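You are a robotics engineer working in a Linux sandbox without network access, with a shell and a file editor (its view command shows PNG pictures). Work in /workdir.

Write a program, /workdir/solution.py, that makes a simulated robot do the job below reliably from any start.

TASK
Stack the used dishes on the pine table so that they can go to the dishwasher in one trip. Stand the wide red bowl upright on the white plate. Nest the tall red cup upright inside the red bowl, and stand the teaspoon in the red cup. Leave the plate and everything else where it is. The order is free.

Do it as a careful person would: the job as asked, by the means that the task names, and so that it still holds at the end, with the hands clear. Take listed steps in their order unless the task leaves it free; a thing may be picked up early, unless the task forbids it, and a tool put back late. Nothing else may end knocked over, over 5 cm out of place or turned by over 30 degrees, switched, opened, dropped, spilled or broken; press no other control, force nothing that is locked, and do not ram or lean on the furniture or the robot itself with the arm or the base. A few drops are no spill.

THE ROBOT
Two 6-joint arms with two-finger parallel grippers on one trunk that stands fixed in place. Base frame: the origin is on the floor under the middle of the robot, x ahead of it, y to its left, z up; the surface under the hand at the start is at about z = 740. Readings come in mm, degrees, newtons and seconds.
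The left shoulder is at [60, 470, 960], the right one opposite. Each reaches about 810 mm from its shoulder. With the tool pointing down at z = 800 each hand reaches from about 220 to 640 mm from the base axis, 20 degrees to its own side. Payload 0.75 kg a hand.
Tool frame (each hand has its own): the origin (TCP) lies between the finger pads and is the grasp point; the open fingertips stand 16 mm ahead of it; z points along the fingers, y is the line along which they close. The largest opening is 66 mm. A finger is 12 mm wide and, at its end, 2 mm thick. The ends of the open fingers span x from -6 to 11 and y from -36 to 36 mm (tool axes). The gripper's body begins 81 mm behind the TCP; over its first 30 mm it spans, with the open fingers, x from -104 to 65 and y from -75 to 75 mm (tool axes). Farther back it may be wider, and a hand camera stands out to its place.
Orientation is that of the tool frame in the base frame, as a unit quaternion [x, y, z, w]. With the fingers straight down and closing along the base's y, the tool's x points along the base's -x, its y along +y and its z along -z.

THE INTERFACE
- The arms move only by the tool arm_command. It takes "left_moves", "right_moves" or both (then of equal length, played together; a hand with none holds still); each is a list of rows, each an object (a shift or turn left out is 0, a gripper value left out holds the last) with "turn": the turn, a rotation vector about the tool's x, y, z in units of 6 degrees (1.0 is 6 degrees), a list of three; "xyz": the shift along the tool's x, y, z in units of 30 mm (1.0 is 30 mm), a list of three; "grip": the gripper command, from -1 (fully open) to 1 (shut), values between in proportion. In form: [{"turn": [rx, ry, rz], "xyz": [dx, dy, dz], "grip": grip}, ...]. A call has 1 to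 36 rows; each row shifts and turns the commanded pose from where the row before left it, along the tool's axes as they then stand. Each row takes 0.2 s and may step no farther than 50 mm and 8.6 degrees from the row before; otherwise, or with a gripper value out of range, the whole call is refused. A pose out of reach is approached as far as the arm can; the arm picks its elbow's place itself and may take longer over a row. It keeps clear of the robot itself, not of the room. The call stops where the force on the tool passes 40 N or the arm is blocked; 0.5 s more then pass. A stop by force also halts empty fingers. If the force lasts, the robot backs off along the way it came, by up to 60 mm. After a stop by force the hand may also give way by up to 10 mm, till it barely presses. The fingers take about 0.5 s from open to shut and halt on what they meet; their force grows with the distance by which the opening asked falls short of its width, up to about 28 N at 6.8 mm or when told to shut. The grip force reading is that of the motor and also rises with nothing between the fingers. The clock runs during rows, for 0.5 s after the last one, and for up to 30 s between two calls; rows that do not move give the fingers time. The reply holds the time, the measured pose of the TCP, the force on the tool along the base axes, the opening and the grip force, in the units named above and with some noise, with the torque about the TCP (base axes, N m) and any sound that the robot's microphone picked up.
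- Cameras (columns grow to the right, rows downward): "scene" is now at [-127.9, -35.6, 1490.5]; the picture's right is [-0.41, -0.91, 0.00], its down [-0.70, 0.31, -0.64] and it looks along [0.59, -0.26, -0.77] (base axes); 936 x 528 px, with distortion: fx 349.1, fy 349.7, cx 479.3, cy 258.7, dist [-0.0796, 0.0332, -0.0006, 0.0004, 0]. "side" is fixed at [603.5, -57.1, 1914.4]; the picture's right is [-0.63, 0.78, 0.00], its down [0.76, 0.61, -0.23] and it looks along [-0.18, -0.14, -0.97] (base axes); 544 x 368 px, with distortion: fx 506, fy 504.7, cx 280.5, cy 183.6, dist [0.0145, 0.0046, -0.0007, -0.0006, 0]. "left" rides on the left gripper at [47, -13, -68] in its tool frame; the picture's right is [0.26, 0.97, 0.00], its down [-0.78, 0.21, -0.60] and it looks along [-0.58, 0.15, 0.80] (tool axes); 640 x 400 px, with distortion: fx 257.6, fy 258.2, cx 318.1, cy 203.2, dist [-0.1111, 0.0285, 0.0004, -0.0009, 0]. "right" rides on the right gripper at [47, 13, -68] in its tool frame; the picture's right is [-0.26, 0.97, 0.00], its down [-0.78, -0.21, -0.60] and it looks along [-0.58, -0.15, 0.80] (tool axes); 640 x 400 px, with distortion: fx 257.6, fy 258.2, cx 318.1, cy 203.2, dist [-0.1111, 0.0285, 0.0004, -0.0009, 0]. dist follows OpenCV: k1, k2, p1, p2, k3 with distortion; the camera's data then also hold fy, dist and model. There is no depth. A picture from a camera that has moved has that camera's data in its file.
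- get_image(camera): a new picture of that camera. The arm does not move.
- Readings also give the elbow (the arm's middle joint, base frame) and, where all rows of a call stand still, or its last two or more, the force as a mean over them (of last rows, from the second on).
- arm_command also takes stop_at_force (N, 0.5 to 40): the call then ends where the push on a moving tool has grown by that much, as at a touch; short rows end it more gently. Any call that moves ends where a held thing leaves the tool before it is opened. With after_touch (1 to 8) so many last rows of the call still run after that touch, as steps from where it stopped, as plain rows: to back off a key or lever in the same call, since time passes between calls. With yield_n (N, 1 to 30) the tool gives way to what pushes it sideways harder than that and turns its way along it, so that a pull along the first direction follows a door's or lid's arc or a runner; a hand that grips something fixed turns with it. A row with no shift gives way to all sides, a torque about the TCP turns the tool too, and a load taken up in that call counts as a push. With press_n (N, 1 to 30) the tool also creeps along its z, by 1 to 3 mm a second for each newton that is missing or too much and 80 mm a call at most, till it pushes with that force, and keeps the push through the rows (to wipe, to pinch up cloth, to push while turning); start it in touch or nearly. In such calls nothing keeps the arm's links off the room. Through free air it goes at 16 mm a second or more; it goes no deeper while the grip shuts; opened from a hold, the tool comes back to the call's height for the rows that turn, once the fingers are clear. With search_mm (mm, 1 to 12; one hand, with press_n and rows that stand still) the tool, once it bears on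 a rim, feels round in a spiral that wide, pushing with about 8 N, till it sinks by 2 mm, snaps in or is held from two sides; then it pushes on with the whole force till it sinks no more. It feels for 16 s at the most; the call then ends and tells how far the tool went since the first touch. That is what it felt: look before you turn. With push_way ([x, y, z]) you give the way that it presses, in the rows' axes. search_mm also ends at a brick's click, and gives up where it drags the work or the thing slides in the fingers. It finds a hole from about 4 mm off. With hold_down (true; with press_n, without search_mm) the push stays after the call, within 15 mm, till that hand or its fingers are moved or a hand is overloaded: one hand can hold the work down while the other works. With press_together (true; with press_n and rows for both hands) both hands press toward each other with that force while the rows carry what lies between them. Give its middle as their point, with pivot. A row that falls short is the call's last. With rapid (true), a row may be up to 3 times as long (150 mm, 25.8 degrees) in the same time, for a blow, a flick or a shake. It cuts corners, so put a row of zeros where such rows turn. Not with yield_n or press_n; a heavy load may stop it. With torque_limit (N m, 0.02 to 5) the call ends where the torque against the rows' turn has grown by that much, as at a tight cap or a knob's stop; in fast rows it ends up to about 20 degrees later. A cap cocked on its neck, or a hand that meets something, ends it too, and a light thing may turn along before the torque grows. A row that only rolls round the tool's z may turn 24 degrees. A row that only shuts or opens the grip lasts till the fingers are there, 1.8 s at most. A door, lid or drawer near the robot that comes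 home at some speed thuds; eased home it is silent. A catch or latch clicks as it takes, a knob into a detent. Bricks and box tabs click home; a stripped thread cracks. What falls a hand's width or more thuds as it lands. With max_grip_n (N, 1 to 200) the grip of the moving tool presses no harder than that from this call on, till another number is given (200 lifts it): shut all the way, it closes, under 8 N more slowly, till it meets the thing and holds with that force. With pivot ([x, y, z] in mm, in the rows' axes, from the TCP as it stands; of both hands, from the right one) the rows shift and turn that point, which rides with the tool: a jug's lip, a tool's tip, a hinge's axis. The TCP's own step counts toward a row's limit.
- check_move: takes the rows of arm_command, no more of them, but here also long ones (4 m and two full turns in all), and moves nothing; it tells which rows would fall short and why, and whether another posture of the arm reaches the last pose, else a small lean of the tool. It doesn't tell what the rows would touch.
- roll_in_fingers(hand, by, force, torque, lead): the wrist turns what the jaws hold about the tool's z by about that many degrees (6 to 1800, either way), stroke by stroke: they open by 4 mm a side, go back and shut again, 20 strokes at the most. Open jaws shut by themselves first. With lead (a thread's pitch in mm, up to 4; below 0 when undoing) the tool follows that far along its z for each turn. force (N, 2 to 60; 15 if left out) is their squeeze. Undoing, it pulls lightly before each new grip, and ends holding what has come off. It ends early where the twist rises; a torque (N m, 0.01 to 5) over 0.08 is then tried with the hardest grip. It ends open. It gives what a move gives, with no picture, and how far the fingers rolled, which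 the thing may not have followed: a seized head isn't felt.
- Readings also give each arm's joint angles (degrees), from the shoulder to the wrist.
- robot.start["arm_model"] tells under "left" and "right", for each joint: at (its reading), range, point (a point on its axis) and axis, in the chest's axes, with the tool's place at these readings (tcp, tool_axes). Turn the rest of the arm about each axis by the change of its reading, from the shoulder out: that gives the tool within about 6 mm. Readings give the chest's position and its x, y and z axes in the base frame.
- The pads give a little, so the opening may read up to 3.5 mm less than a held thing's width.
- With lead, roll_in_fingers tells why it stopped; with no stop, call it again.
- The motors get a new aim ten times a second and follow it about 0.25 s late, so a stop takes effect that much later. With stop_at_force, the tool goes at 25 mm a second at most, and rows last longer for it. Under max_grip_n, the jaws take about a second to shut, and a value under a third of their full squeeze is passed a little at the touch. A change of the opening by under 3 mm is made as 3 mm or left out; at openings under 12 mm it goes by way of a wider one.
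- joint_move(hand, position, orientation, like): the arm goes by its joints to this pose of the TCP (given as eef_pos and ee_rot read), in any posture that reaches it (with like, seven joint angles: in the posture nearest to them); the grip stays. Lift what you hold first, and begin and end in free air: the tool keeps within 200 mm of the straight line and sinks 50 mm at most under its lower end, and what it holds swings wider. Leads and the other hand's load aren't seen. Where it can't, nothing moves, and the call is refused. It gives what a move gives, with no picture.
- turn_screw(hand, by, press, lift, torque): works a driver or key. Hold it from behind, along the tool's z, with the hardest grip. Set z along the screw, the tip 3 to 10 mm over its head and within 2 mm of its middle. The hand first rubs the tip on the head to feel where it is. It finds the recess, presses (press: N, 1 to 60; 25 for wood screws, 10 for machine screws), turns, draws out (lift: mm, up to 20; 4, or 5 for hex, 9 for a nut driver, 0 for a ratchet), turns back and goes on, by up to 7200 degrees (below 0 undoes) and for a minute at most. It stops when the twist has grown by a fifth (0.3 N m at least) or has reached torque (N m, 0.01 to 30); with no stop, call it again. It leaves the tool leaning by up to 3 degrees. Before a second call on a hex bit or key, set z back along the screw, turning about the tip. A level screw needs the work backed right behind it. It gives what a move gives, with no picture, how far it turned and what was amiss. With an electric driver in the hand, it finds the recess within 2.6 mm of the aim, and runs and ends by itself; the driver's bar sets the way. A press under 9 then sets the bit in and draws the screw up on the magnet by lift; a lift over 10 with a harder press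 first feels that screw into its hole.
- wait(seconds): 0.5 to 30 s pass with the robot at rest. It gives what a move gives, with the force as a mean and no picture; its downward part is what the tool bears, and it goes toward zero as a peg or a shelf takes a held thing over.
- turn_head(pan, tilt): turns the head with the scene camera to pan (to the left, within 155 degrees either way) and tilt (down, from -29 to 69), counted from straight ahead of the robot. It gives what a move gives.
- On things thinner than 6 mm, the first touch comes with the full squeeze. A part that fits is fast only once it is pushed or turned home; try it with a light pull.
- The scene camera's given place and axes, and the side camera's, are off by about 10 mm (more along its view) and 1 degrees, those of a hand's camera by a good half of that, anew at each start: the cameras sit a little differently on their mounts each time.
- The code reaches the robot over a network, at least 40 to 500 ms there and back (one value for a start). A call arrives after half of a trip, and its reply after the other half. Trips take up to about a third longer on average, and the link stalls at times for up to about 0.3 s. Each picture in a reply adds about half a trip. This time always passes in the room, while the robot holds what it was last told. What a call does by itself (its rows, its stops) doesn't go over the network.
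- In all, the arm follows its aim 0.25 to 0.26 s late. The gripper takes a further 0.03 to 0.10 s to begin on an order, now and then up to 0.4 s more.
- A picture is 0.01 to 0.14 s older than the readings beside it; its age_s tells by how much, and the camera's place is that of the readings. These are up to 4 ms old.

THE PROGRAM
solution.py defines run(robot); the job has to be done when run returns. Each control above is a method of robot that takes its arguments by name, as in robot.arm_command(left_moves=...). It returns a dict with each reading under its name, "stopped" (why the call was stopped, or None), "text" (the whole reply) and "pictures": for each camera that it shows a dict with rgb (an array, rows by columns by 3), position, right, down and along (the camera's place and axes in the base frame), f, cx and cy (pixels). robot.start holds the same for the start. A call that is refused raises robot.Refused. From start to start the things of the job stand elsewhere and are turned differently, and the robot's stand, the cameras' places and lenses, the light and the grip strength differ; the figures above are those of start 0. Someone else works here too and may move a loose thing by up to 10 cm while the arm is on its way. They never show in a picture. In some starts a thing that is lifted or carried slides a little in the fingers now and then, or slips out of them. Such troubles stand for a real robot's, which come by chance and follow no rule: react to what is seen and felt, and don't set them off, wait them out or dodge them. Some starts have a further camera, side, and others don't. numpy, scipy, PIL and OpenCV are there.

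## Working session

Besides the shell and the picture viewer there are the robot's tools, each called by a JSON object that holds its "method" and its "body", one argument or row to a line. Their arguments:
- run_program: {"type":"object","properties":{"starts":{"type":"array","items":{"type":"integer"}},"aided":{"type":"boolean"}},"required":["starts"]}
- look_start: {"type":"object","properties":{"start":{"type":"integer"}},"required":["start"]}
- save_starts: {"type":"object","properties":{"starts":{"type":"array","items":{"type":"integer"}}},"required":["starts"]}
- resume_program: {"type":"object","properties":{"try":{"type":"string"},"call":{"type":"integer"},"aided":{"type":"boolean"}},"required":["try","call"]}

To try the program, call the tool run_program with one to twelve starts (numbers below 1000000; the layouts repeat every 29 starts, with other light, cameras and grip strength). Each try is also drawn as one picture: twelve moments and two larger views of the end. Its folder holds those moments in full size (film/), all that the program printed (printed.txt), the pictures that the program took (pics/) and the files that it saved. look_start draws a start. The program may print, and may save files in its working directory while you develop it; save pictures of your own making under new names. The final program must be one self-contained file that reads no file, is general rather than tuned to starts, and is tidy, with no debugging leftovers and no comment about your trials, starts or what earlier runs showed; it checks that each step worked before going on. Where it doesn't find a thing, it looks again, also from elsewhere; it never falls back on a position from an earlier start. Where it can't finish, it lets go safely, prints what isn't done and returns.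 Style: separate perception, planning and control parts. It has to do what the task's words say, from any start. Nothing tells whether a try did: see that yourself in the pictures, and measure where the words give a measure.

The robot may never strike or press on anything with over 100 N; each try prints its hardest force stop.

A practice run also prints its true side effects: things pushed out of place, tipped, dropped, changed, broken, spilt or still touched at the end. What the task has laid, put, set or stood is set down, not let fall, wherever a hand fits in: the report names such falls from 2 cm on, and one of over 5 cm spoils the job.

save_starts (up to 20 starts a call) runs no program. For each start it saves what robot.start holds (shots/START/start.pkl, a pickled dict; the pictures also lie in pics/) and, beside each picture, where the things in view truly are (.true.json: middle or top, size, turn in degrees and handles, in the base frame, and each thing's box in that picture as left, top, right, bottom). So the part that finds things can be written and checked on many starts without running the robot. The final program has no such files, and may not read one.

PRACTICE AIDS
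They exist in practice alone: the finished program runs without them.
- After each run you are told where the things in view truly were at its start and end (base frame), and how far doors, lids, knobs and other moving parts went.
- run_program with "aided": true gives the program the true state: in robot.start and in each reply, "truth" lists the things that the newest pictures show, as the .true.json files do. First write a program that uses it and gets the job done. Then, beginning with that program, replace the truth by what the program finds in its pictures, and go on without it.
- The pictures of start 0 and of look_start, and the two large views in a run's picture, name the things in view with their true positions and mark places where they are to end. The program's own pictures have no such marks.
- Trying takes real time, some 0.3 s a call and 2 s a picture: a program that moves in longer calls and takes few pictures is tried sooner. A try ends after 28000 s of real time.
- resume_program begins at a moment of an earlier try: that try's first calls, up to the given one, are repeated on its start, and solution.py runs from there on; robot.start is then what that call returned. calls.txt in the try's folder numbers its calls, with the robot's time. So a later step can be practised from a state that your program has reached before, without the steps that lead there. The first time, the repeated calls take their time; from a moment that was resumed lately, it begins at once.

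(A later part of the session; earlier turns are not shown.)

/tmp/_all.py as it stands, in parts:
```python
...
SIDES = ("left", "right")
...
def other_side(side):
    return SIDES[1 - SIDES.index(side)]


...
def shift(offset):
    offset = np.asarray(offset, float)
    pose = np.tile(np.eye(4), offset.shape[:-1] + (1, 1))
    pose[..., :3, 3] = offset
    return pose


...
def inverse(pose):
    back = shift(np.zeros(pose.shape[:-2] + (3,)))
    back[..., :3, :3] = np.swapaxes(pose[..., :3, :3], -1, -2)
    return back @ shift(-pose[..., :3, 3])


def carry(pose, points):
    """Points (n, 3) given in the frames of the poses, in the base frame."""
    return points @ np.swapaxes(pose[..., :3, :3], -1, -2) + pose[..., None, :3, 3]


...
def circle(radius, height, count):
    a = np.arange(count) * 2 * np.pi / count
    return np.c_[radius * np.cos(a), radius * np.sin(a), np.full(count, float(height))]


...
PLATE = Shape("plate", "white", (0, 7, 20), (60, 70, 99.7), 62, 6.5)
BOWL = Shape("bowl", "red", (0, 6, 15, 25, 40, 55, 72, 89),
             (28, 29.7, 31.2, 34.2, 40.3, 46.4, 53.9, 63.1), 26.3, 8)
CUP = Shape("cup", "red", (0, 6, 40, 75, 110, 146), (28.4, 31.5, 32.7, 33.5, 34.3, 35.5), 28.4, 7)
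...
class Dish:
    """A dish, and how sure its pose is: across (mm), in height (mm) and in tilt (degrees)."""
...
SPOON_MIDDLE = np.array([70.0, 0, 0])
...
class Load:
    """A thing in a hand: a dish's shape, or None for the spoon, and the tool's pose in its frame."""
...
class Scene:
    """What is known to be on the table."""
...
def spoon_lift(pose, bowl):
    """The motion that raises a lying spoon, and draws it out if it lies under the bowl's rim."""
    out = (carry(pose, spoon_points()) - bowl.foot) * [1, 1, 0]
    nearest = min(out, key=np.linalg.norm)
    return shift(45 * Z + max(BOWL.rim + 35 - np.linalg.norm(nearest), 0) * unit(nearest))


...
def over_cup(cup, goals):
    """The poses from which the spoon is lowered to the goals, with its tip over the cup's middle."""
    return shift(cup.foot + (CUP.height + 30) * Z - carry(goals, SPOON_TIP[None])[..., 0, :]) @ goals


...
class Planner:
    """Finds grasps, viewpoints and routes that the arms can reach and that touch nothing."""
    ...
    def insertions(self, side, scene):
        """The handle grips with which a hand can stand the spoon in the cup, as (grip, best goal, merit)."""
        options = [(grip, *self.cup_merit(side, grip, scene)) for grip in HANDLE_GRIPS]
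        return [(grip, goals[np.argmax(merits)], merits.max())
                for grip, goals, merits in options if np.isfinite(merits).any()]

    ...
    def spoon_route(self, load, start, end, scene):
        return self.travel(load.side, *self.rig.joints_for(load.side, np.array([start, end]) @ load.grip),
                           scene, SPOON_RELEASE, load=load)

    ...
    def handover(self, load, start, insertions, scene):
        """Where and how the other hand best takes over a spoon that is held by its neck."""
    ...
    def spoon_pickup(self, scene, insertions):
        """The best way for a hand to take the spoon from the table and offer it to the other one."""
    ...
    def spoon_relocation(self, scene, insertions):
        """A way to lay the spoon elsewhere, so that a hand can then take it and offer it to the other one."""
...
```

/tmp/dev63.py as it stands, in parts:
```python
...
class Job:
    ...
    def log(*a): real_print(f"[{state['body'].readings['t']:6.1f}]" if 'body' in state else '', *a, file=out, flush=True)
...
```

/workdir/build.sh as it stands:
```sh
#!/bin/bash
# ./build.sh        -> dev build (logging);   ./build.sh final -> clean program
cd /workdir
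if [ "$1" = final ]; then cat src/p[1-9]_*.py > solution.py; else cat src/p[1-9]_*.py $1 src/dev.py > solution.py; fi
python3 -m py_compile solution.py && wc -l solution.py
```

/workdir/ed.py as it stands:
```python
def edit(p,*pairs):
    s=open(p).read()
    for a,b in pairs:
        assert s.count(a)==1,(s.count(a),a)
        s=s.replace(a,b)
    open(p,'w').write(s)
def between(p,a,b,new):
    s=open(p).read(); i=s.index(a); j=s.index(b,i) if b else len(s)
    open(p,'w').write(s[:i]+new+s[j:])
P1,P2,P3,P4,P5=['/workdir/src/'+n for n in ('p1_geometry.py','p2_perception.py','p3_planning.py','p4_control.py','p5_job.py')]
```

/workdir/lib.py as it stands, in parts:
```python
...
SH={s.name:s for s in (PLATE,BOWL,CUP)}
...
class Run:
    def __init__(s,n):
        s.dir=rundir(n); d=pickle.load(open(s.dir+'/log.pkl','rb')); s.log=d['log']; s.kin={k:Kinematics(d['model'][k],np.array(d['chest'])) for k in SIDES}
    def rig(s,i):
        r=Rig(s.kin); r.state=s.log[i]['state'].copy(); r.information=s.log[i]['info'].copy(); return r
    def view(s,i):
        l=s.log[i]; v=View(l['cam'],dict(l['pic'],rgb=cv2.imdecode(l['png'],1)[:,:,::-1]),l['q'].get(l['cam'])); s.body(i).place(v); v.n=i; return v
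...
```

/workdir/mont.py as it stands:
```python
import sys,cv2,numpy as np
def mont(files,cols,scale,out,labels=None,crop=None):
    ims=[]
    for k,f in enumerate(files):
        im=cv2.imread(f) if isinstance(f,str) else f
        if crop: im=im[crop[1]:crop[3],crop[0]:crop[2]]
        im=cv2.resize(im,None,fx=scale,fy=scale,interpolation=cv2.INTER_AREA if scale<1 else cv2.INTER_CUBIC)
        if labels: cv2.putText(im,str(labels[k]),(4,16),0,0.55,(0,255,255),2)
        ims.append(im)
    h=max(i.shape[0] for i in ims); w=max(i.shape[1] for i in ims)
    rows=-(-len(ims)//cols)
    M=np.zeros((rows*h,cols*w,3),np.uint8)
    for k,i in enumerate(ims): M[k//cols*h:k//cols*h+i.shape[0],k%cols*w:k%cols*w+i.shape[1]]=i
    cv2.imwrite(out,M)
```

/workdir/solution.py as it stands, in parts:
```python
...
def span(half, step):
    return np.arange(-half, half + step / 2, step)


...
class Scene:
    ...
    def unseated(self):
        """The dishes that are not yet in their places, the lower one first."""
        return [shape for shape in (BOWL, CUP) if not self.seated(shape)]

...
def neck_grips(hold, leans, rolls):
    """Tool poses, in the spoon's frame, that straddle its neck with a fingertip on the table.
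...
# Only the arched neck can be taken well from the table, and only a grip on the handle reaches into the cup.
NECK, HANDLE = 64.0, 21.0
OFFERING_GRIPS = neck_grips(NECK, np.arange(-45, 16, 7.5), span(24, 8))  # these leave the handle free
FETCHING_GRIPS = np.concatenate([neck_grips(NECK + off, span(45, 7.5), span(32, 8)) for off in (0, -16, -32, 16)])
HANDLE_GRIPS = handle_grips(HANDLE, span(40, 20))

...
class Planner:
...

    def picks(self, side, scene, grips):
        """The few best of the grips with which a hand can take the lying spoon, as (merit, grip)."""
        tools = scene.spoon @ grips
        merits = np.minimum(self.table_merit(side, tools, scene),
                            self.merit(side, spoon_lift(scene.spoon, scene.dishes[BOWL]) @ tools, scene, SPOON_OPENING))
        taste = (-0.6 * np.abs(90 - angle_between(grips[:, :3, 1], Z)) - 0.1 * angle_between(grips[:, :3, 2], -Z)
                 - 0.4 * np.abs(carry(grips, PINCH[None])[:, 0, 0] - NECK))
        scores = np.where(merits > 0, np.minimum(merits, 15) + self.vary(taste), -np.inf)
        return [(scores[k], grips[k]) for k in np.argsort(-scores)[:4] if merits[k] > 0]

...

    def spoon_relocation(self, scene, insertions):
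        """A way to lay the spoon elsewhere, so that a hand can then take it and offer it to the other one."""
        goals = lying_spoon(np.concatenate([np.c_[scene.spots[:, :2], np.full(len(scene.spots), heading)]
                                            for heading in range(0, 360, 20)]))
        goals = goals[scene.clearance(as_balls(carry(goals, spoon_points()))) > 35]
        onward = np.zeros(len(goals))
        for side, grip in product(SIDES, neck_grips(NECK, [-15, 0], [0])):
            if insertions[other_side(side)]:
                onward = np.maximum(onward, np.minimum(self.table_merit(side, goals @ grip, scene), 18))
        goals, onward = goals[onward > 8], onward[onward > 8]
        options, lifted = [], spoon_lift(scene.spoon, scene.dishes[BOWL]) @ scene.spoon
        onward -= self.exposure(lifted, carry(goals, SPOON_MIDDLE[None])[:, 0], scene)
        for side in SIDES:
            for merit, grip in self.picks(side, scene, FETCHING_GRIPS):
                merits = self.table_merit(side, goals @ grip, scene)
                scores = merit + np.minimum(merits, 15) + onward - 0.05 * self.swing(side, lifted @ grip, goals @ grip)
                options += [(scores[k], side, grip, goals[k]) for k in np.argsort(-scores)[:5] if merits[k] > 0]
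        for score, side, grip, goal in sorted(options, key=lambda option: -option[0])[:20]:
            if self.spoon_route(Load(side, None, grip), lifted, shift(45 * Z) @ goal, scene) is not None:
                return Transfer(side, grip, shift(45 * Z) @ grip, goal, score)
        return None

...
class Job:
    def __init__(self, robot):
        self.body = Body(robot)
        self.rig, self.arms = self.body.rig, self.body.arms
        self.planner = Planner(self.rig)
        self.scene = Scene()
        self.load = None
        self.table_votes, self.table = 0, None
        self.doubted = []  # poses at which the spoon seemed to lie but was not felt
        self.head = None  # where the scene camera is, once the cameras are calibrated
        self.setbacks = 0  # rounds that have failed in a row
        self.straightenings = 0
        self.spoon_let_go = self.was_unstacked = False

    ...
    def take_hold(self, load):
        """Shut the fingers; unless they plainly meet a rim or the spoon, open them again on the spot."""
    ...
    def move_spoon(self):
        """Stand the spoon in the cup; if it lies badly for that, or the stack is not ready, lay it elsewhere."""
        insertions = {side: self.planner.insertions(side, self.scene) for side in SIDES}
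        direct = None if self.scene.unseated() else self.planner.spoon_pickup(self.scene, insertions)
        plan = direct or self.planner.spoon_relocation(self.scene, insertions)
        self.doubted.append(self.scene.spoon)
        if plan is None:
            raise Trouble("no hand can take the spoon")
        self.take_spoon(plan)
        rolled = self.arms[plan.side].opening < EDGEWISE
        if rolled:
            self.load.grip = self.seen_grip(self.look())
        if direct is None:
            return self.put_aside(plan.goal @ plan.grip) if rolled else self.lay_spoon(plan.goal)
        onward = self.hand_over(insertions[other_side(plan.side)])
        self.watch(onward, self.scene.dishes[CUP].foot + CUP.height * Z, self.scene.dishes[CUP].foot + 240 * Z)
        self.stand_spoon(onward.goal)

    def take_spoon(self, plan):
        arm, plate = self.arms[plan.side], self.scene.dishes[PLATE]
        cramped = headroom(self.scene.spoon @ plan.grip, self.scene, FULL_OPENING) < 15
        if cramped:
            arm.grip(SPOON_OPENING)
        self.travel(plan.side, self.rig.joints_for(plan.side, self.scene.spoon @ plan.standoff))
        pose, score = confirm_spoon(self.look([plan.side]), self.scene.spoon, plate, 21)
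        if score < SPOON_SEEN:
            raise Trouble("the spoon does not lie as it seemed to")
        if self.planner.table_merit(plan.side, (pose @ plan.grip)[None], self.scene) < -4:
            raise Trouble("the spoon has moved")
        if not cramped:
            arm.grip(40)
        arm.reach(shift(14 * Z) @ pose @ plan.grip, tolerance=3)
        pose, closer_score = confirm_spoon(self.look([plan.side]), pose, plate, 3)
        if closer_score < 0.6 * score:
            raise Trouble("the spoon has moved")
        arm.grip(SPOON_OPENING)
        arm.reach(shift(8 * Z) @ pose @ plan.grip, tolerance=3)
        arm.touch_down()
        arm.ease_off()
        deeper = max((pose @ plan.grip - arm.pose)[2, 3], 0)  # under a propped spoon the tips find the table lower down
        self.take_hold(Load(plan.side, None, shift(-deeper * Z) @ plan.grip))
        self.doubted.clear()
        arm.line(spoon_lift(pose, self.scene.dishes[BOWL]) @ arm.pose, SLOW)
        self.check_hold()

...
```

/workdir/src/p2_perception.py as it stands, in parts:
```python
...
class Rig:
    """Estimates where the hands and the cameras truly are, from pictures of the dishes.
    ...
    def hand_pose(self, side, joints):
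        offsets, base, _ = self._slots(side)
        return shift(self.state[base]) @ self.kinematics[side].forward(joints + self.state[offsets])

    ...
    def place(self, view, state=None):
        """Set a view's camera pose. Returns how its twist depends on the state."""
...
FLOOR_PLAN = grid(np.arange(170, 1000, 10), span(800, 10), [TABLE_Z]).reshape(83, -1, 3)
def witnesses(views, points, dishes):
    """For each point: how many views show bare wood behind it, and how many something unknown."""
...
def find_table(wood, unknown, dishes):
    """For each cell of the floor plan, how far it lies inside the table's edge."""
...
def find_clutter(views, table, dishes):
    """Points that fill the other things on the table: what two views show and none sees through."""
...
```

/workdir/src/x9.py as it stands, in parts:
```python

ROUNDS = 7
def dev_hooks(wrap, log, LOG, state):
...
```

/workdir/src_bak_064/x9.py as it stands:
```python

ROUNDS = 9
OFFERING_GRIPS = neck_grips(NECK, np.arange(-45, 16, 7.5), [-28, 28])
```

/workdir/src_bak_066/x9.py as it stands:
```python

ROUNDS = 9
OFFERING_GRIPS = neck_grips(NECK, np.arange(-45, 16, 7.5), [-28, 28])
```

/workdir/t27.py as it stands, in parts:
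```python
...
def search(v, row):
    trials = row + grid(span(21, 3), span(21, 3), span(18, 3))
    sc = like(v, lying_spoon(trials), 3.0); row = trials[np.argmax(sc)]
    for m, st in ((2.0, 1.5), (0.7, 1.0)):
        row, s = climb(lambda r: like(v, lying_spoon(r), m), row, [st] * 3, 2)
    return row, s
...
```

{"method": "resume_program", "body": {
  "try": "runs/066_start5001",
  "call": 152
}}

```text
start 5001: the program ran to its end; ended at 418 s after 109 calls; force stops 0; side effects: none; picture: runs/069_start5001/film.png
truly, at the start (base frame, mm): red bowl middle [663.0, -194.0, 785.0], turned -97.0 degrees; side plate middle [473.0, 6.0, 750.0], turned 85.0 degrees; red cup middle [354.0, -186.0, 813.0], turned -115.0 degrees; teaspoon middle [588.0, 218.0, 747.0], turned -54.0 degrees
truly, at the end (base frame, mm): red bowl middle [476.0, 11.0, 791.0], turned -92.0 degrees; side plate middle [473.0, 6.0, 750.0], turned 85.0 degrees; red cup middle [476.0, 11.0, 840.0], turned -127.0 degrees; teaspoon middle [540.0, 270.0, 741.0], turned -39.0 degrees
Trying again: the left hand has no good grip
Trying again: the spoon does not lie as it seemed to
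Trying again: the spoon does not lie as it seemed to
Trying again: the left hand has no good grip
Not done: standing the spoon in the cup.
```

```bash
cd /workdir && sed -n '/survey/,$p' runs/069_start5001/out.txt | grep -vE "fit " | cut -c1-200 | head -120
```

```text
[ 236.1] survey
[ 236.1] other_views
[ 236.1] see_spoon
[ 236.1]    spoon ['s9', 'l10', 'r11'] 0.64 [540.7 256.9 747. ] yaw -28 z 742
[ 236.1] seek_spoon
[ 236.1] other_views
[ 236.1] move_spoon
[ 236.1] take_spoon
[ 244.4]       l pace36 at [534.2 262.2 804.9] off [-3.8  3.8  2.1] 0.7deg F [-13.8, 7.9, 4.7] w 65.9
[ 244.4]    spoon ['l12'] 0.53 [539.  263.4 747. ] yaw -32 z 742
[ 246.0]    left grip 40 -> 40.1 0.1 [536.6 260.2 804.9] F [-8.6, 4.3, 3.3]
[ 247.5]       l pace10 at [538.5 264.4 777.1] off [ 2.2 -0.7  5.3] 0.4deg F [-0.2, -0.8, 5.8] w 40.1
[ 248.5]       l pace10 at [537.6 264.7 773.1] off [ 1.3 -0.4  1.3] 0.5deg F [2.8, -1.9, 5.2] w 40.1
[ 248.5]    spoon ['l13'] 0.53 [531.7 268.1 747. ] yaw -30 z 742
[ 249.9]    left grip 26.0 -> 26.0 0.1 [535.7 265.1 770.7] F [0.0, 0.1, 4.6]
[ 251.1]       l pace10 at [526.4 269.7 760.4] off [-2.6  0.  -5.4] 0.7deg F [7.1, -3.0, 0.4] w 26.0
[ 252.1]       l pace10 at [525.7 270.  759.9] off [-3.3  0.3 -5.9] 0.8deg F [7.2, -4.0, -1.4] w 26.0
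[ 253.1]       l pace10 at [527.4 271.6 760.1] off [-1.6  1.8 -5.7] 0.6deg F [9.3, -4.6, -3.7] w 26.0
[ 254.0]       l pace10 at [528.1 270.5 761.2] off [-0.9  0.8 -4.6] 0.3deg F [11.4, -5.0, -6.8] w 26.0
[ 254.9]       l pace10 at [525.9 271.3 760.3] off [-3.1  1.6 -5.5] 0.8deg F [5.8, -3.6, -9.3] w 26.0
[ 257.2]    touch [532.8 268.6 762.6] [-5.6, 1.2, 6.2] tips 744.7
[ 258.4]       l pace4 at [532.5 268.7 762.5] off [ 3.5 -1.1 -7.6] 1.2deg F [-1.0, 0.4, 0.6] w 26.0
[ 259.5]    left grip 0 -> 0.0 20.5 [532.5 268.7 762.5] F [1.5, -1.4, -0.5]
[ 260.4]    left grip 0 -> 0.0 20.3 [531.8 268.9 762. ] F [1.4, -1.6, 0.4]
[ 261.5]    left grip 26.0 -> 26.0 0.0 [531.5 269.  761.9] F [0.7, -1.4, -1.7]
[ 261.5] TROUBLE the left hand has no good grip
[ 261.5] PRINT Trying again: the left hand has no good grip
[ 261.5] withdraw
[ 265.1]       l pace36 at [ 324.5  424.5 1068.8] off [  3.7  -2.1 -24. ] 0.8deg F [12.8, -0.1, 4.0] w 26.0
[ 267.2]    left grip 66.0 -> 65.9 0.0 [ 319.9  427.  1087.3] F [0.6, -0.8, -8.0]
[ 267.2] next_step
[ 267.2] survey
[ 267.2] other_views
[ 267.2] see_spoon
[ 267.2]    spoon ['s14', 'l15', 'r16'] 0.53 [441.6  -9.8 757. ] yaw -100 z 750
[ 267.2] spoon_stands
[ 273.5]       l pace36 at [447.8  28.7 983.3] off [-2.8  5.1 -2. ] 1.2deg F [-13.9, 17.8, -4.4] w 65.9
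[ 273.5] see_stack
[ 278.6]       l pace36 at [ 324.6  425.4 1088.9] off [ 4.4 -0.2 -2.7] 1.0deg F [12.6, -1.0, 4.4] w 65.9
[ 278.6]    within ['l18'] 0.0 off axis 11
[ 282.9]       r pace36 at [450.1 -12.7 990.3] off [ 0.2 -3.5  5. ] 0.7deg F [-15.8, -22.1, -6.2] w 65.5
[ 282.9] see_stack
[ 288.1]       r pace36 at [ 321.7 -433.7 1084.7] off [5.4 0.8 0.5] 1.0deg F [12.7, -0.7, 6.5] w 65.5
[ 288.1]    within ['r20'] 0.0 off axis 9
[ 288.1] see_spoon
[ 288.1]    spoon ['s14', 'l15', 'r16', 'l18', 'r20'] 0.74 [615.7 201.3 747. ] yaw 135 z 742
[ 288.1] seek_spoon
[ 288.1] other_views
[ 294.1]       l pace36 at [286.5  23.7 995.2] off [ 0.6  4.6 -0.5] 0.9deg F [-8.1, 24.9, -6.4] w 65.9
[ 298.4]       l pace36 at [ 320.7  425.9 1088.5] off [ 0.6  0.3 -3.1] 1.0deg F [11.2, 1.0, 7.1] w 65.9
[ 298.4] see_spoon
[ 298.4]    spoon ['s14', 'l15', 'r16', 'l18', 'r20', 'l21'] 0.83 [616.7 203.1 747. ] yaw 137 z 742
[ 298.4] move_spoon
[ 298.4] take_spoon
[ 310.9]       l pace36 at [612.6 206.  799.6] off [-4.6  3.5 -0.5] 0.8deg F [-18.2, 8.9, 4.6] w 65.9
[ 310.9]    spoon ['l22'] 0.19 [614.2 208.3 747. ] yaw 140 z 742
[ 310.9] TROUBLE the spoon does not lie as it seemed to
[ 310.9] PRINT Trying again: the spoon does not lie as it seemed to
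[ 310.9] withdraw
[ 318.3]       l pace36 at [ 322.8  426.5 1088. ] off [ 2.7  0.8 -3.6] 0.8deg F [13.4, 0.1, 4.6] w 65.9
[ 318.3] next_step
[ 318.3] survey
[ 318.3] other_views
[ 318.3] see_spoon
[ 318.3]    spoon ['s23', 'l24', 'r25'] 0.49 [439.3 -15.6 759.4] yaw 72 z 755
[ 318.3] spoon_stands
[ 325.0]       r pace36 at [451.2 -13.3 991.7] off [ 0.4 -3.8  6.4] 1.0deg F [-15.3, -22.7, -5.9] w 65.5
[ 325.0] see_stack
[ 330.2]       r pace36 at [ 319.9 -433.  1084.2] off [3.9 1.3 0.3] 1.1deg F [12.8, 0.0, 5.6] w 65.5
[ 330.2]    within ['r27'] 0.0 off axis 9
[ 334.4]       l pace36 at [449.7  28.4 983.1] off [-1.   5.1 -2.2] 1.0deg F [-13.9, 18.1, -4.6] w 65.9
[ 334.4] see_stack
[ 339.4]       l pace36 at [ 322.   427.4 1086.5] off [ 2.1  2.1 -4.7] 0.9deg F [11.8, 1.2, 4.5] w 65.9
[ 339.4]    within ['l29'] 0.0 off axis 11
[ 339.4] see_spoon
[ 339.4]    spoon ['s23', 'l24', 'r25', 'r27', 'l29'] 0.73 [616.9 222.6 747. ] yaw 164 z 742
[ 339.4] seek_spoon
[ 339.4] other_views
[ 345.9]       l pace36 at [ 216.6   24.3 1055.1] off [-1.4  3.4  2.1] 0.6deg F [-1.8, 22.2, -8.2] w 65.9
[ 350.4]       l pace36 at [ 320.7  426.1 1087.3] off [ 0.8  0.9 -3.9] 1.1deg F [12.4, 0.8, 7.6] w 65.9
[ 350.4] see_spoon
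[ 350.4]    spoon ['s23', 'l24', 'r25', 'r27', 'l29', 'l30'] 0.83 [621.4 213.2 747. ] yaw 153 z 742
[ 350.4] move_spoon
[ 350.4] take_spoon
[ 360.4]       l pace36 at [623.6 213.8 802.3] off [-5.   4.3 -0.9] 0.9deg F [-18.4, 9.1, 3.9] w 65.9
[ 360.4]    spoon ['l31'] 0.00 [621.6 237.5 747. ] yaw 140 z 742
[ 360.4] TROUBLE the spoon does not lie as it seemed to
[ 360.4] PRINT Trying again: the spoon does not lie as it seemed to
[ 360.4] withdraw
[ 364.6]       l pace36 at [ 323.6  425.9 1088. ] off [ 3.7  0.7 -3.2] 0.8deg F [12.1, -0.1, 4.2] w 65.9
[ 364.6] next_step
[ 364.6] survey
[ 364.6] other_views
[ 364.6] see_spoon
[ 364.6]    spoon ['s32', 'l33', 'r34'] 0.49 [437.6 -14.1 759.4] yaw 70 z 755
[ 364.6] spoon_stands
[ 371.6]       r pace36 at [450.9  -9.4 991.4] off [0.6 0.3 5.9] 0.8deg F [-5.4, -8.3, -0.2] w 65.5
[ 371.6] see_stack
[ 376.9]       r pace36 at [ 319.5 -433.4 1084.7] off [4.  0.7 1. ] 0.9deg F [12.8, -1.0, 5.2] w 65.5
[ 376.9]    within ['r36'] 0.0 off axis 8
[ 381.1]       l pace36 at [ 446.8   31.7 1012.2] off [-2.3  4.5 -2.9] 0.9deg F [-14.6, 19.2, -5.5] w 65.9
[ 381.1] see_stack
[ 386.1]       l pace36 at [ 322.8  426.  1087.7] off [ 2.9  1.1 -3.3] 0.8deg F [12.2, -0.2, 3.6] w 65.9
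[ 386.1]    within ['l38'] 0.0 off axis 10
[ 386.1] see_spoon
[ 386.1]    spoon ['s32', 'l33', 'r34', 'r36', 'l38'] 0.75 [538.5 255.8 747. ] yaw -28 z 742
[ 386.1] seek_spoon
[ 386.1] other_views
[ 386.1] move_spoon
[ 386.1] take_spoon
[ 394.7]       l pace36 at [531.4 260.7 802.8] off [-4.3  3.4  0.1] 0.6deg F [-13.6, 6.5, 3.9] w 65.9
[ 394.7]    spoon ['l39'] 0.52 [538.5 261.8 747. ] yaw -31 z 742
[ 396.3]    left grip 40 -> 40.1 0.1 [532.7 259.4 802.2] F [-8.7, 4.4, 4.3]
[ 397.8]       l pace10 at [536.2 261.9 774.7] off [ 0.4 -1.5  2.9] 0.3deg F [2.8, -1.9, 5.4] w 40.1
[ 398.7]       l pace10 at [536.2 262.7 773.5] off [ 0.4 -0.7  1.7] 0.3deg F [2.4, -3.1, 5.3] w 40.1
[ 398.7]    spoon ['l40'] 0.52 [531.  266.3 747. ] yaw -30 z 742
[ 400.2]    left grip 26.0 -> 26.0 0.1 [535.3 262.9 771.9] F [3.2, -2.8, 5.4]
[ 401.4]       l pace10 at [525.9 269.  761.4] off [-2.3  1.1 -4.4] 0.9deg F [7.0, -2.8, 1.7] w 26.0
[ 402.3]       l pace10 at [526.4 271.3 760.9] off [-1.8  3.4 -4.9] 0.8deg F [2.5, -2.3, -1.3] w 26.0
[ 403.2]       l pace10 at [526.1 270.6 760.9] off [-2.1  2.8 -4.9] 0.8deg F [4.8, -1.7, -3.6] w 26.0
```

```bash
cd /workdir && ls *.py | tr '\n' ' '; echo; ls runs/*/log.pkl | wc -l; ls runs/*/log.pkl | sed 's/runs\///; s/\/log.pkl//' | tr '\n' ' ' | cut -c1-3000; df -h . | tail -1; sed -n 260,290p src/p3_planning.py
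```

```text
calib.py calib2.py calib3.py e1.py e2.py e3.py e80.py e81.py e82.py ed.py final_046.py final_052.py final_055.py final_064.py final_066.py good_021_dev.py lib.py lst.py mont.py show.py solution.py t1.py t10.py t11.py t12.py t13.py t14.py t15.py t16.py t17.py t18.py t19.py t2.py t20.py t21.py t22.py t23.py t24.py t25.py t26.py t27.py t28.py t29.py t3.py t30.py t31.py t32.py t33.py t34.py t4.py t40.py t41.py t42.py t43.py t44.py t45.py t46.py t47.py t48.py t49.py t5.py t50.py t51.py t52.py t53.py t54.py t55.py t56.py t57.py t58.py t59.py t6.py t60.py t61.py t61s.py t62.py t7.py t70.py t71.py t72.py t73.py t74.py t75.py t76.py t8.py t80.py t81.py t82.py t83.py t9.py t_odd.py unused.py v1.py v2.py v3.py 
199
004_start0 005_start0 005_start20 005_start3 007_start0 008_start0 009_start0 009_start1 009_start2 010_start5 011_start16 012_start13 012_start23 013_start4 013_start6 013_start7 014_start10 014_start11 014_start12 014_start7 014_start8 014_start9 015_start14 015_start15 015_start17 015_start18 015_start19 015_start21 015_start22 015_start24 015_start25 015_start26 015_start27 015_start9 016_start9 017_start9 018_start58 018_start59 018_start60 018_start61 018_start62 018_start63 018_start64 018_start71 018_start74 018_start78 018_start81 018_start86 019_start61 019_start74 020_start61 020_start74 021_start100 021_start116 022_start100 022_start101 023_start102 023_start103 023_start104 023_start105 023_start106 023_start107 023_start108 023_start109 023_start110 023_start111 023_start112 023_start113 024_start108 027_start108 028_start100 028_start102 028_start104 028_start105 028_start107 028_start109 028_start13 028_start26 028_start61 028_start7 028_start71 028_start74 029_start13 030_start108 030_start16 030_start22 030_start23 031_start71 032_start114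 032_start115 032_start117 032_start118 032_start119 032_start120 032_start121 032_start122 032_start123 032_start124 032_start125 032_start126 034_start119 035_start127 035_start128 035_start129 035_start130 035_start131 035_start132 035_start133 035_start134 035_start135 035_start136 035_start137 035_start138 036_start0 036_start1 036_start2 036_start3 037_start2 038_start139 038_start140 038_start141 038_start142 038_start143 038_start144 038_start145 038_start146 038_start149 038_start151 038_start162 038_start165 039_start142 040_start31 040_start55 040_start57 041_start31 041_start34 041_start39 041_start55 042_start34 042_start39 042_start47 043_start55 043_start84 044_start166 044_start167 044_start168 044_start169 044_start170 044_start171 044_start172 044_start173 044_start174 044_start175 044_start176 044_start177 045_start119 045_start139 045_start175 049_start1017 049_start1024 050_start178 050_start179 050_start180 050_start181 050_start182 050_start183 050_start184 050_start185 050_start186 050_start187 050_start188 050_start189 051_start190 051_start191 051_start192 051_start193 051_start194 051_start195 051_start196 051_start197 051_start198 051_start199 051_start200 051_start201 062_start3000 062_start48211 062_start999983 063_start48211 065_start4000 065_start4001 065_start4002 065_start4003 065_start4007 065_start4008 065_start4010 065_start4011 067_start5001 068_start5001 069_start5001 
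/dev/vda        252G   20G   62G  25% /
                          & (self.rig.hand_pose(side, options)[:, 2, 3] > TABLE_Z + 240)]
        if not len(options):
            return self.home(side)
        novelty = np.linalg.norm((options[:, None] - np.array(used)) * [1, 1, 1, 0.7, 1, 0.3], axis=-1).min(1)
        return options[np.argmax(self.vary(novelty))]

    def views_into(self, cup, scene):
        """For each hand that has one, the posture that best shows the inside of the cup; best first."""
        mouth = cup.foot + CUP.height * Z
        found = []
        for side in SIDES:
            options, eyes = self.viewpoints(side, mouth, (160, 190, 220), scene, self.home(other_side(side)),
                                            tilts=np.arange(0, 46, 7.5), rolls=span(180, 20))
            cost = angle_between(eyes - mouth, Z) + 0.03 * self.vary(np.abs(options - self.home(side))).sum(1)
            if len(options):
                found.append((cost.min(), side, options[np.argmin(cost)]))
        return [(side, joints) for _, side, joints in sorted(found, key=lambda option: option[0])]

    # ---- Dishes ----------------------------------------------------------------------

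    def dish_transfer(self, dish, foot, scene):
        """The best way for one hand to take a dish by its rim and stand it with its foot there, if any.

        A dish that is too far for a grip in line with its wall is taken with the hand at a slant.
        """
        plans = (self._dish_transfer(dish, foot, scene, slant) for slant in (0, 10, 18, 26))
        return next((plan for plan in plans if plan is not None), None)

    def _dish_transfer(self, dish, foot, scene, slant):
        shape = dish.shape
        grips, leans = rim_grips(shape, 15 if slant else 45 if dish.tilt < 40 else 60)
```

```bash
cd /workdir && cat t80.py | head -50; cat > mk_scenes.py <<'E'
# rebuild, for dev runs, the scene at the first spoon step (old and new table mask)
from lib import *
import re
out={}
for d in sorted(glob.glob('runs/04[4]*/log.pkl')+glob.glob('runs/05[01]*/log.pkl')+glob.glob('runs/06[58]*/log.pkl')):
    name=d.split('/')[1]; r=Run(name)
    lines=open(r.dir+'/out.txt').read().split('\n')
    stop=[k for k,l in enumerate(lines) if 'move_spoon' in l]
    if not stop: continue
    groups=[[int(x[1:]) for x in eval(re.search(r"(\[\'.*?\])",l).group(1))] for l in lines[:stop[0]] if '   spoon [' in l]
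    surveys=[g for g in groups if len(g)==3]
    first=surveys[0][0]
    vs=[r.view(i) for i in range(first-6,first)]; rig=r.rig(first)
    for v in vs: rig.place(v)
    dishes_at=lambda i:[Dish(SH[n],T) for n,T in r.log[i]['dishes']]
    votes=witnesses(vs,FLOOR_PLAN,dishes_at(first-1))
    for g in surveys:
        sv=[r.view(i) for i in g]
        for v in sv: v.pose=r.log[v.n]['pose']
        dishes=dishes_at(g[0]); votes=votes+witnesses(sv,FLOOR_PLAN,dishes)
    table=find_table(*votes,dishes); old=find_table(*votes,[])
    cl=find_clutter(sv,table,dishes); rig=r.rig(g[-1]+1)
    out[name]=dict(table=table,old=old,votes=votes,dishes=[(x.shape.name,x.pose) for x in dishes],spoon=r.log[groups[-1][0]]['spoon'],clutter=None if cl is None else cl.data,state=rig.state,info=rig.information,views=g)
    print(name,len(dishes),(table>0).sum(),(old>0).sum(),flush=True)
pickle.dump(out,open('scenes.pkl','wb'))
E
time python3 mk_scenes.py
```

```text
from lib import *
import types
rows=[]
for d in sorted(os.listdir('shots'),key=int):
    s=start(d)
    b=Body(types.SimpleNamespace(start=s)); p=Planner(b.rig)
    L,R=b.arms['left'],b.arms['right']
    ap=p.apart('left',L.joints,R.joints)
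    print(d,int(d)%29,'L',L.pose[:3,3],'R',R.pose[:3,3],'apart %.0f'%ap,'ease %.0f %.0f'%(p.ease(L.joints),p.ease(R.joints)),L.opening,R.opening, 'zaxis',L.pose[:3,2],R.pose[:3,2])
044_start166 3 7961 7876
044_start167 3 7965 7965
044_start168 3 10684 10684
044_start169 3 8283 8283
044_start170 3 8212 8212
044_start171 3 6833 6758
044_start172 3 7830 7830
044_start173 3 8758 8758
044_start174 3 8386 8386
044_start175 3 9951 9951
044_start176 3 7937 7937
044_start177 3 7974 7974
050_start178 3 7907 7907
050_start179 3 7654 7537
050_start180 3 7618 7618
050_start181 3 8420 8340
050_start182 3 9817 9817
050_start183 3 7923 7923
050_start184 3 7941 7923
050_start185 3 7524 7467
050_start186 3 7998 7884
050_start187 3 5935 5935
050_start188 3 9348 9093
050_start189 3 8279 8279
051_start190 3 8232 8232
051_start191 3 8066 8066
051_start192 3 7710 7633
051_start193 3 8757 8757
051_start194 3 8894 8894
051_start195 3 7856 7812
051_start196 3 7865 7865
051_start197 3 9339 9339
051_start198 3 8245 8245
051_start199 3 8420 8420
051_start200 3 6737 6319
051_start201 3 7915 7915
065_start4000 3 7943 7943
065_start4001 3 8775 8775
065_start4002 3 8364 8364
065_start4003 3 9955 9955
065_start4007 3 7670 7558
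065_start4008 3 7767 7767
065_start4010 3 9505 9505
065_start4011 3 8036 8036
068_start5001 3 5930 5930
real	0m23.848s
user	0m20.782s
sys	0m1.290s
```

```bash
cd /workdir && cat > t_ways.py <<'E'
from lib import *
S=pickle.load(open('scenes.pkl','rb'))
kin=Run('065_start4000').kin
def inside(table,p): return table[np.clip(np.round((p[...,0]-170)/10),0,82).astype(int),np.clip(np.round((p[...,1]+800)/10),0,160).astype(int)]
def scene_of(s):
    sc=Scene({SH[n]:Dish(SH[n],T) for n,T in s['dishes']},s['spoon'],None if s['clutter'] is None else cKDTree(s['clutter']))
    sc.spots=FLOOR_PLAN[::4,::4][(s['table'][::4,::4]>90)&(FLOOR_PLAN[::4,::4,0]<650)]
    sc.table=s['table']
    rig=Rig(kin); rig.state=s['state']; return sc,rig
if __name__=='__main__':
  ims=[]
  for name,s in S.items():
    sc,rig=scene_of(s); p=Planner(rig)
    ins={side:p.insertions(side,sc) for side in SIDES}
    plan=p.spoon_pickup(sc,ins); lifted=spoon_lift(sc.spoon,sc.dishes[BOWL])@sc.spoon
    ways=[]
    if plan is None:
        plan=p.spoon_relocation(sc,ins); load=Load(plan.side,None,plan.grip); ways.append((load,p.spoon_route(load,lifted,shift(45*Z)@plan.goal,sc)))
    else:
        load=Load(plan.side,None,plan.grip); pose,on=p.handover(load,lifted,ins[other_side(plan.side)],sc)
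        l2=Load(on.side,None,on.grip); ways=[(load,p.spoon_route(load,lifted,pose,sc)),(l2,p.spoon_route(l2,pose,over_cup(sc.dishes[CUP],on.goal),sc))]
    im=cv2.resize(np.dstack([(s['old']>0)*70,(s['table']>0)*70,np.clip(s['votes'][0]*12,0,160)]).astype(np.uint8),None,fx=2,fy=2,interpolation=cv2.INTER_NEAREST)
    px=lambda q:(int((q[1]+800)/5+1),int((q[0]-170)/5+1))
    cv2.circle(im,px(sc.dishes[PLATE].foot),20,(255,255,255),1)
    txt=''
    for (l,w),col in zip(ways,((0,255,255),(255,255,0))):
        pts=carry(rig.hand_pose(l.side,w)@inverse(l.grip),SPOON_MIDDLE[None])[:,0]; ii=inside(s['table'],pts)
        cv2.polylines(im,[np.array([px(q) for q in pts],np.int32)],False,col,1)
        txt+=f" | start {ii[0]:.0f} min {ii.min():.0f} minx {pts[:,0].min():.0f} top {pts[:,2].max()-740:.0f} len {np.linalg.norm(np.diff(pts,axis=0),axis=1).sum():.0f}"
    print(name,len(ways),txt,flush=True); ims.append(im[:130,30:290])
  mont(ims,5,1,'v/a.png',[n[9:] for n in S])
E
time python3 t_ways.py
```

```text
044_start166 2  | start 70 min 70 minx 326 top 144 len 166 | start 110 min 110 minx 307 top 322 len 397
044_start167 2  | start 170 min 150 minx 333 top 144 len 148 | start 160 min 160 minx 329 top 322 len 381
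044_start168 2  | start 230 min 170 minx 330 top 170 len 170 | start 170 min 170 minx 326 top 323 len 430
044_start169 2  | start 190 min 160 minx 316 top 119 len 131 | start 170 min 158 minx 329 top 318 len 530
044_start170 2  | start 140 min 132 minx 322 top 119 len 140 | start 180 min 140 minx 307 top 323 len 497
044_start171 2  | start 58 min 58 minx 370 top 219 len 681 | start 182 min 110 minx 341 top 332 len 454
044_start172 2  | start 180 min 180 minx 357 top 120 len 157 | start 270 min 110 minx 293 top 320 len 523
044_start173 2  | start 58 min 58 minx 277 top 170 len 184 | start 150 min 150 minx 309 top 321 len 395
044_start174 2  | start 110 min 110 minx 267 top 270 len 328 | start 130 min 110 minx 272 top 316 len 401
044_start175 2  | start 110 min 110 minx 301 top 170 len 162 | start 142 min 142 minx 325 top 331 len 1592
044_start176 2  | start 100 min 90 minx 267 top 144 len 148 | start 110 min 110 minx 290 top 329 len 349
044_start177 2  | start 90 min 90 minx 287 top 184 len 196 | start 120 min 120 minx 282 top 327 len 341
050_start178 2  | start 94 min 94 minx 324 top 170 len 187 | start 120 min 84 minx 291 top 327 len 378
050_start179 2  | start 90 min 90 minx 410 top 119 len 172 | start 160 min 120 minx 319 top 315 len 506
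050_start180 2  | start 90 min 90 minx 278 top 182 len 320 | start 130 min 84 minx 246 top 321 len 387
050_start181 2  | start 100 min 80 minx 287 top 145 len 285 | start 120 min 120 minx 320 top 323 len 500
050_start182 2  | start 144 min 126 minx 287 top 144 len 193 | start 130 min 130 minx 290 top 322 len 356
050_start183 2  | start 144 min 132 minx 296 top 110 len 115 | start 164 min 156 minx 317 top 324 len 495
050_start184 2  | start 180 min 160 minx 362 top 194 len 185 | start 160 min 120 minx 290 top 313 len 325
050_start185 2  | start 40 min 40 minx 374 top 194 len 236 | start 150 min 130 minx 286 top 321 len 334
050_start186 2  | start 270 min 232 minx 450 top 120 len 137 | start 236 min 102 minx 315 top 316 len 543
050_start187 2  | start 36 min 36 minx 330 top 247 len 666 | start 148 min 148 minx 330 top 333 len 390
050_start188 2  | start 120 min 120 minx 396 top 144 len 265 | start 298 min 158 minx 332 top 326 len 337
050_start189 2  | start 244 min 244 minx 445 top 120 len 141 | start 284 min 180 minx 339 top 314 len 529
051_start190 2  | start 60 min 60 minx 330 top 144 len 195 | start 120 min 120 minx 330 top 325 len 338
051_start191 2  | start 104 min 90 minx 301 top 111 len 118 | start 120 min 120 minx 323 top 323 len 522
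051_start192 2  | start 160 min 160 minx 370 top 190 len 165 | start 160 min 20 minx 228 top 324 len 585
051_start193 2  | start 120 min 104 minx 300 top 144 len 166 | start 132 min 132 minx 324 top 314 len 393
051_start194 2  | start 70 min 70 minx 290 top 170 len 166 | start 120 min 120 minx 290 top 325 len 375
051_start195 2  | start 80 min 80 minx 351 top 119 len 149 | start 150 min 120 minx 310 top 324 len 436
051_start196 2  | start 162 min 110 minx 281 top 119 len 155 | start 120 min 120 minx 290 top 333 len 464
051_start197 2  | start 198 min 104 minx 290 top 144 len 186 | start 104 min 104 minx 290 top 330 len 350
051_start198 2  | start 180 min 142 minx 315 top 119 len 130 | start 152 min 146 minx 321 top 323 len 531
051_start199 2  | start 138 min 88 minx 279 top 119 len 159 | start 98 min 98 minx 290 top 328 len 478
051_start200 2  | start 30 min 30 minx 607 top 194 len 254 | start 176 min 126 minx 443 top 312 len 281
051_start201 2  | start 190 min 190 minx 351 top 120 len 161 | start 280 min 130 minx 292 top 320 len 522
065_start4000 2  | start 172 min 172 minx 351 top 120 len 162 | start 276 min 120 minx 286 top 320 len 530
065_start4001 2  | start 60 min 60 minx 276 top 190 len 231 | start 140 min 140 minx 318 top 313 len 351
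065_start4002 2  | start 100 min 100 minx 264 top 200 len 282 | start 130 min 100 minx 262 top 338 len 435
065_start4003 2  | start 110 min 110 minx 299 top 202 len 497 | start 368 min 170 minx 332 top 319 len 343
065_start4007 2  | start 94 min 94 minx 410 top 119 len 171 | start 170 min 110 minx 314 top 315 len 514
065_start4008 2  | start 100 min 100 minx 278 top 182 len 320 | start 124 min 80 minx 241 top 321 len 394
065_start4010 2  | start 130 min 130 minx 352 top 170 len 167 | start 150 min 144 minx 351 top 314 len 426
065_start4011 2  | start 146 min 126 minx 290 top 210 len 206 | start 126 min 100 minx 258 top 327 len 393
068_start5001 2  | start 32 min 32 minx 290 top 244 len 675 | start 102 min 102 minx 290 top 326 len 399
real	4m15.542s
user	4m11.258s
sys	0m0.996s
```

View /workdir/v/a.png

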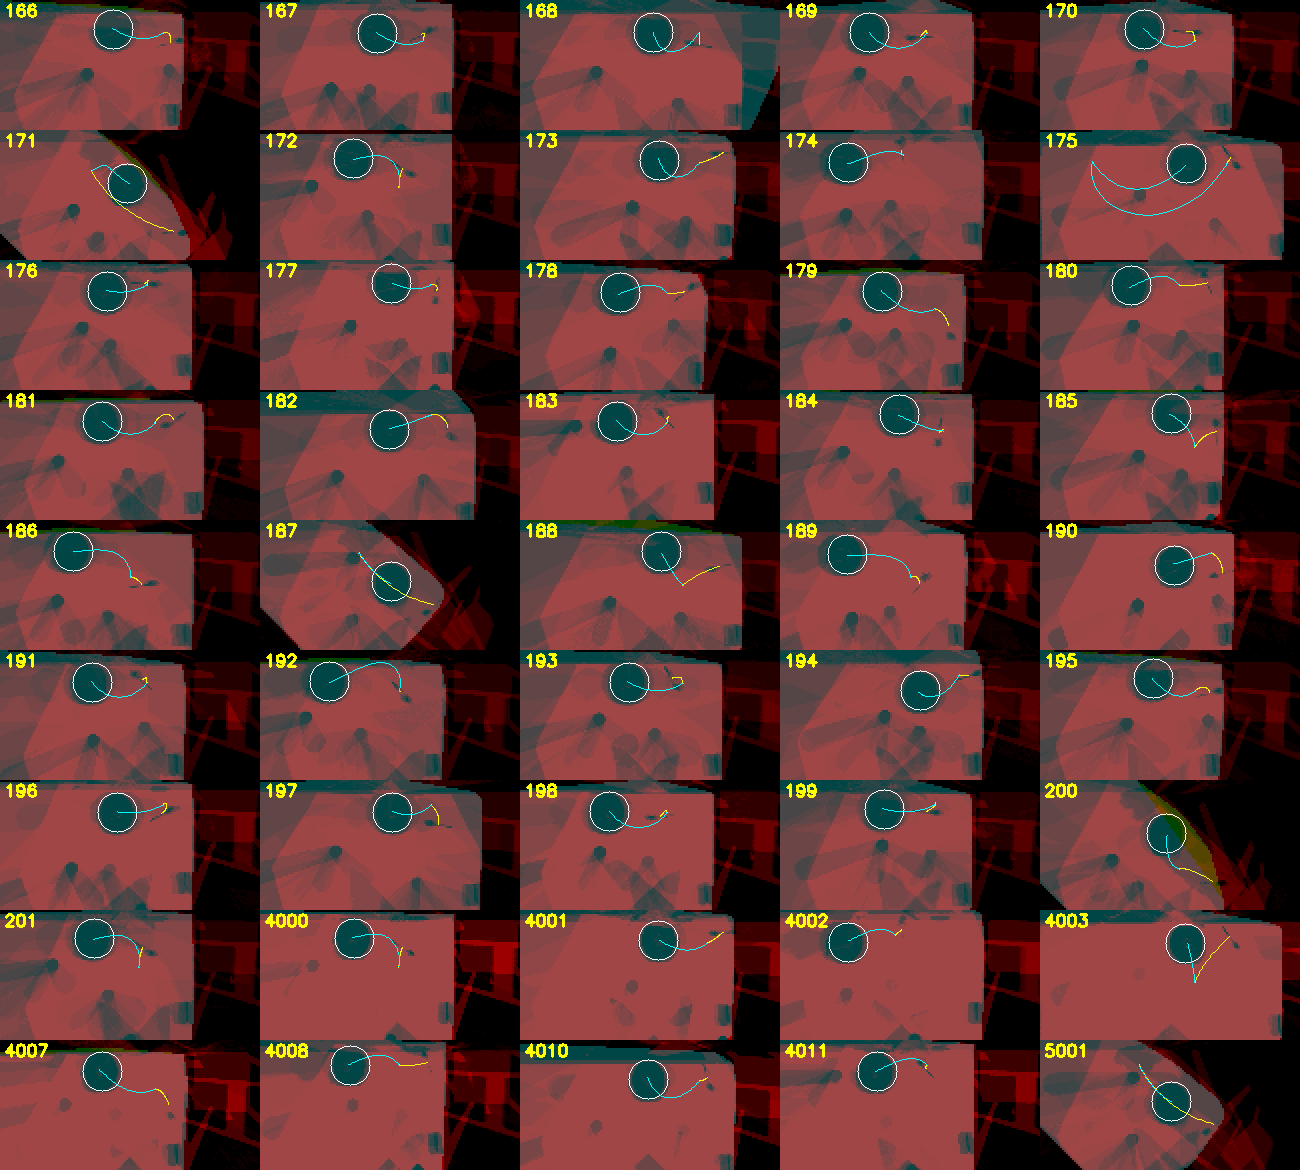

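```bash
cd /workdir && python3 - <<'E'
from ed import *
edit(P3,
('''NECK, HANDLE = 64.0, 21.0
''','''# The throat, next to its bowl, stays off the table even where the handle hangs over the edge.
THROAT, NECK, HANDLE = 86.0, 64.0, 21.0
'''),
('''FETCHING_GRIPS = np.concatenate([neck_grips(NECK + off, span(45, 7.5), span(32, 8)) for off in (0, -16, -32, 16)])
''','''FETCHING_GRIPS = np.concatenate([neck_grips(hold, span(45, 7.5), span(32, 8)) for hold in (32, 48, NECK, 80, THROAT)])
'''),
('''    def picks(self, side, scene, grips):
        """The few best of the grips with which a hand can take the lying spoon, as (merit, grip)."""
''','''    def picks(self, side, scene, grips, hold=NECK):
        """The few best of the grips with which a hand can take the lying spoon near a hold, as (merit, grip)."""
'''),
("[:, 0, 0] - NECK))","[:, 0, 0] - hold))"),
("    def spoon_relocation(self, scene, insertions):","    def spoon_relocation(self, scene, insertions, hold):"),
("self.picks(side, scene, FETCHING_GRIPS):","self.picks(side, scene, FETCHING_GRIPS, hold):"))
edit(P5,
('''        self.straightenings = 0
''','''        self.misses = 0  # grips in a row that have not caught the lying spoon
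        self.straightenings = 0
'''),
('''        direct = None if self.scene.unseated() else self.planner.spoon_pickup(self.scene, insertions)
        plan = direct or self.planner.spoon_relocation(self.scene, insertions)
''','''        hold = THROAT if self.misses % 2 else NECK
        direct = None if self.scene.unseated() or hold != NECK else self.planner.spoon_pickup(self.scene, insertions)
        plan = direct or self.planner.spoon_relocation(self.scene, insertions, hold)
'''),
('''        self.take_hold(Load(plan.side, None, shift(-deeper * Z) @ plan.grip))
        self.doubted.clear()
''','''        self.misses += 1
        self.take_hold(Load(plan.side, None, shift(-deeper * Z) @ plan.grip))
        self.misses, self.doubted = 0, []
'''))
E
./build.sh src/x9.py; sed -i 's/ROUNDS = 7/ROUNDS = 9/' solution.py; grep -c "move_spoon" runs/0[3-6]*/out.txt | awk -F: '{s+=$2} END {print s}'; grep -B12 "no good grip" runs/0[3-6]*/out.txt | grep -E "touch|TROUBLE.*no good" | cut -c1-170
```

```text
2362 solution.py
209
runs/032_start119/out.txt-[ 281.1]    touch [291.1 200.9 763.2] [-4.1, 6.3, 14.0] tips 743.2
runs/032_start119/out.txt:[ 284.2] TROUBLE the left hand has no good grip
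runs/032_start119/out.txt-[ 375.1]    touch [255.6 130.4 763.1] [-0.4, 2.3, 11.6] tips 742.8
runs/032_start119/out.txt:[ 379.5] TROUBLE the left hand has no good grip
runs/037_start2/out.txt-[ 493.4]    touch [ 369.  -106.7  760.5] [1.8, 2.7, 5.1] tips 743.4
runs/037_start2/out.txt:[ 497.8] TROUBLE the right hand has no good grip
runs/037_start2/out.txt-[ 781.7]    touch [340.  -13.  777.2] [-5.8, 8.0, 6.2] tips 755.6
runs/037_start2/out.txt:[ 785.6] TROUBLE the left hand has no good grip
runs/039_start142/out.txt-[ 169.3]    touch [669.3 211.7 761.9] [-10.1, 4.5, 8.2] tips 741.9
runs/039_start142/out.txt:[ 173.3] TROUBLE the left hand has no good grip
runs/039_start142/out.txt-[ 273.3]    touch [659.2 208.1 761.8] [-17.8, 6.9, 9.0] tips 742.6
runs/039_start142/out.txt:[ 277.3] TROUBLE the left hand has no good grip
runs/040_start31/out.txt-[ 241.7]    touch [280.7  67.5 756.9] [-2.9, 6.9, 9.8] tips 742.5
runs/040_start31/out.txt:[ 245.0] TROUBLE the left hand has no good grip
runs/040_start31/out.txt-[ 274.6]    touch [270.1  66.5 757.4] [-3.6, 6.6, 10.8] tips 742.2
runs/040_start31/out.txt:[ 277.9] TROUBLE the left hand has no good grip
runs/040_start31/out.txt-[ 307.5]    touch [253.3  64.  759.9] [-2.7, 5.0, 11.7] tips 741.7
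runs/040_start31/out.txt:[ 310.9] TROUBLE the left hand has no good grip
runs/040_start31/out.txt-[ 340.0]    touch [248.3  80.1 756.7] [-0.3, 2.2, 10.3] tips 743.3
runs/040_start31/out.txt:[ 343.5] TROUBLE the left hand has no good grip
runs/040_start31/out.txt-[ 374.3]    touch [235.2  82.2 762.7] [-2.2, 5.3, 10.8] tips 742.9
runs/040_start31/out.txt:[ 377.6] TROUBLE the left hand has no good grip
runs/040_start31/out.txt-[ 407.1]    touch [235.5  86.6 760.1] [-5.8, 10.6, 10.6] tips 742.2
runs/040_start31/out.txt:[ 410.4] TROUBLE the left hand has no good grip
runs/040_start55/out.txt-[ 230.0]    touch [670.6 203.4 756.6] [-15.6, 6.4, 7.9] tips 743.3
runs/040_start55/out.txt:[ 233.3] TROUBLE the left hand has no good grip
runs/040_start55/out.txt-[ 259.9]    touch [679.4 206.8 756.3] [-18.3, 7.0, 9.6] tips 743.0
runs/040_start55/out.txt:[ 263.5] TROUBLE the left hand has no good grip
runs/040_start57/out.txt-[ 200.6]    touch [233.9 296.6 764. ] [-3.7, 3.4, 13.1] tips 742.5
runs/040_start57/out.txt:[ 204.5] TROUBLE the left hand has no good grip
runs/040_start57/out.txt-[ 231.1]    touch [242.4 298.5 763.2] [-5.3, 3.4, 10.1] tips 742.7
runs/040_start57/out.txt:[ 234.9] TROUBLE the left hand has no good grip
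runs/040_start57/out.txt-[ 261.9]    touch [241.7 298.5 761. ] [-6.6, 5.5, 14.4] tips 743.2
runs/040_start57/out.txt:[ 265.8] TROUBLE the left hand has no good grip
runs/069_start5001/out.txt-[ 257.2]    touch [532.8 268.6 762.6] [-5.6, 1.2, 6.2] tips 744.7
runs/069_start5001/out.txt:[ 261.5] TROUBLE the left hand has no good grip
runs/069_start5001/out.txt-[ 407.4]    touch [531.9 265.2 759.5] [-10.8, 3.8, 5.7] tips 741.6
runs/069_start5001/out.txt:[ 411.6] TROUBLE the left hand has no good grip
```

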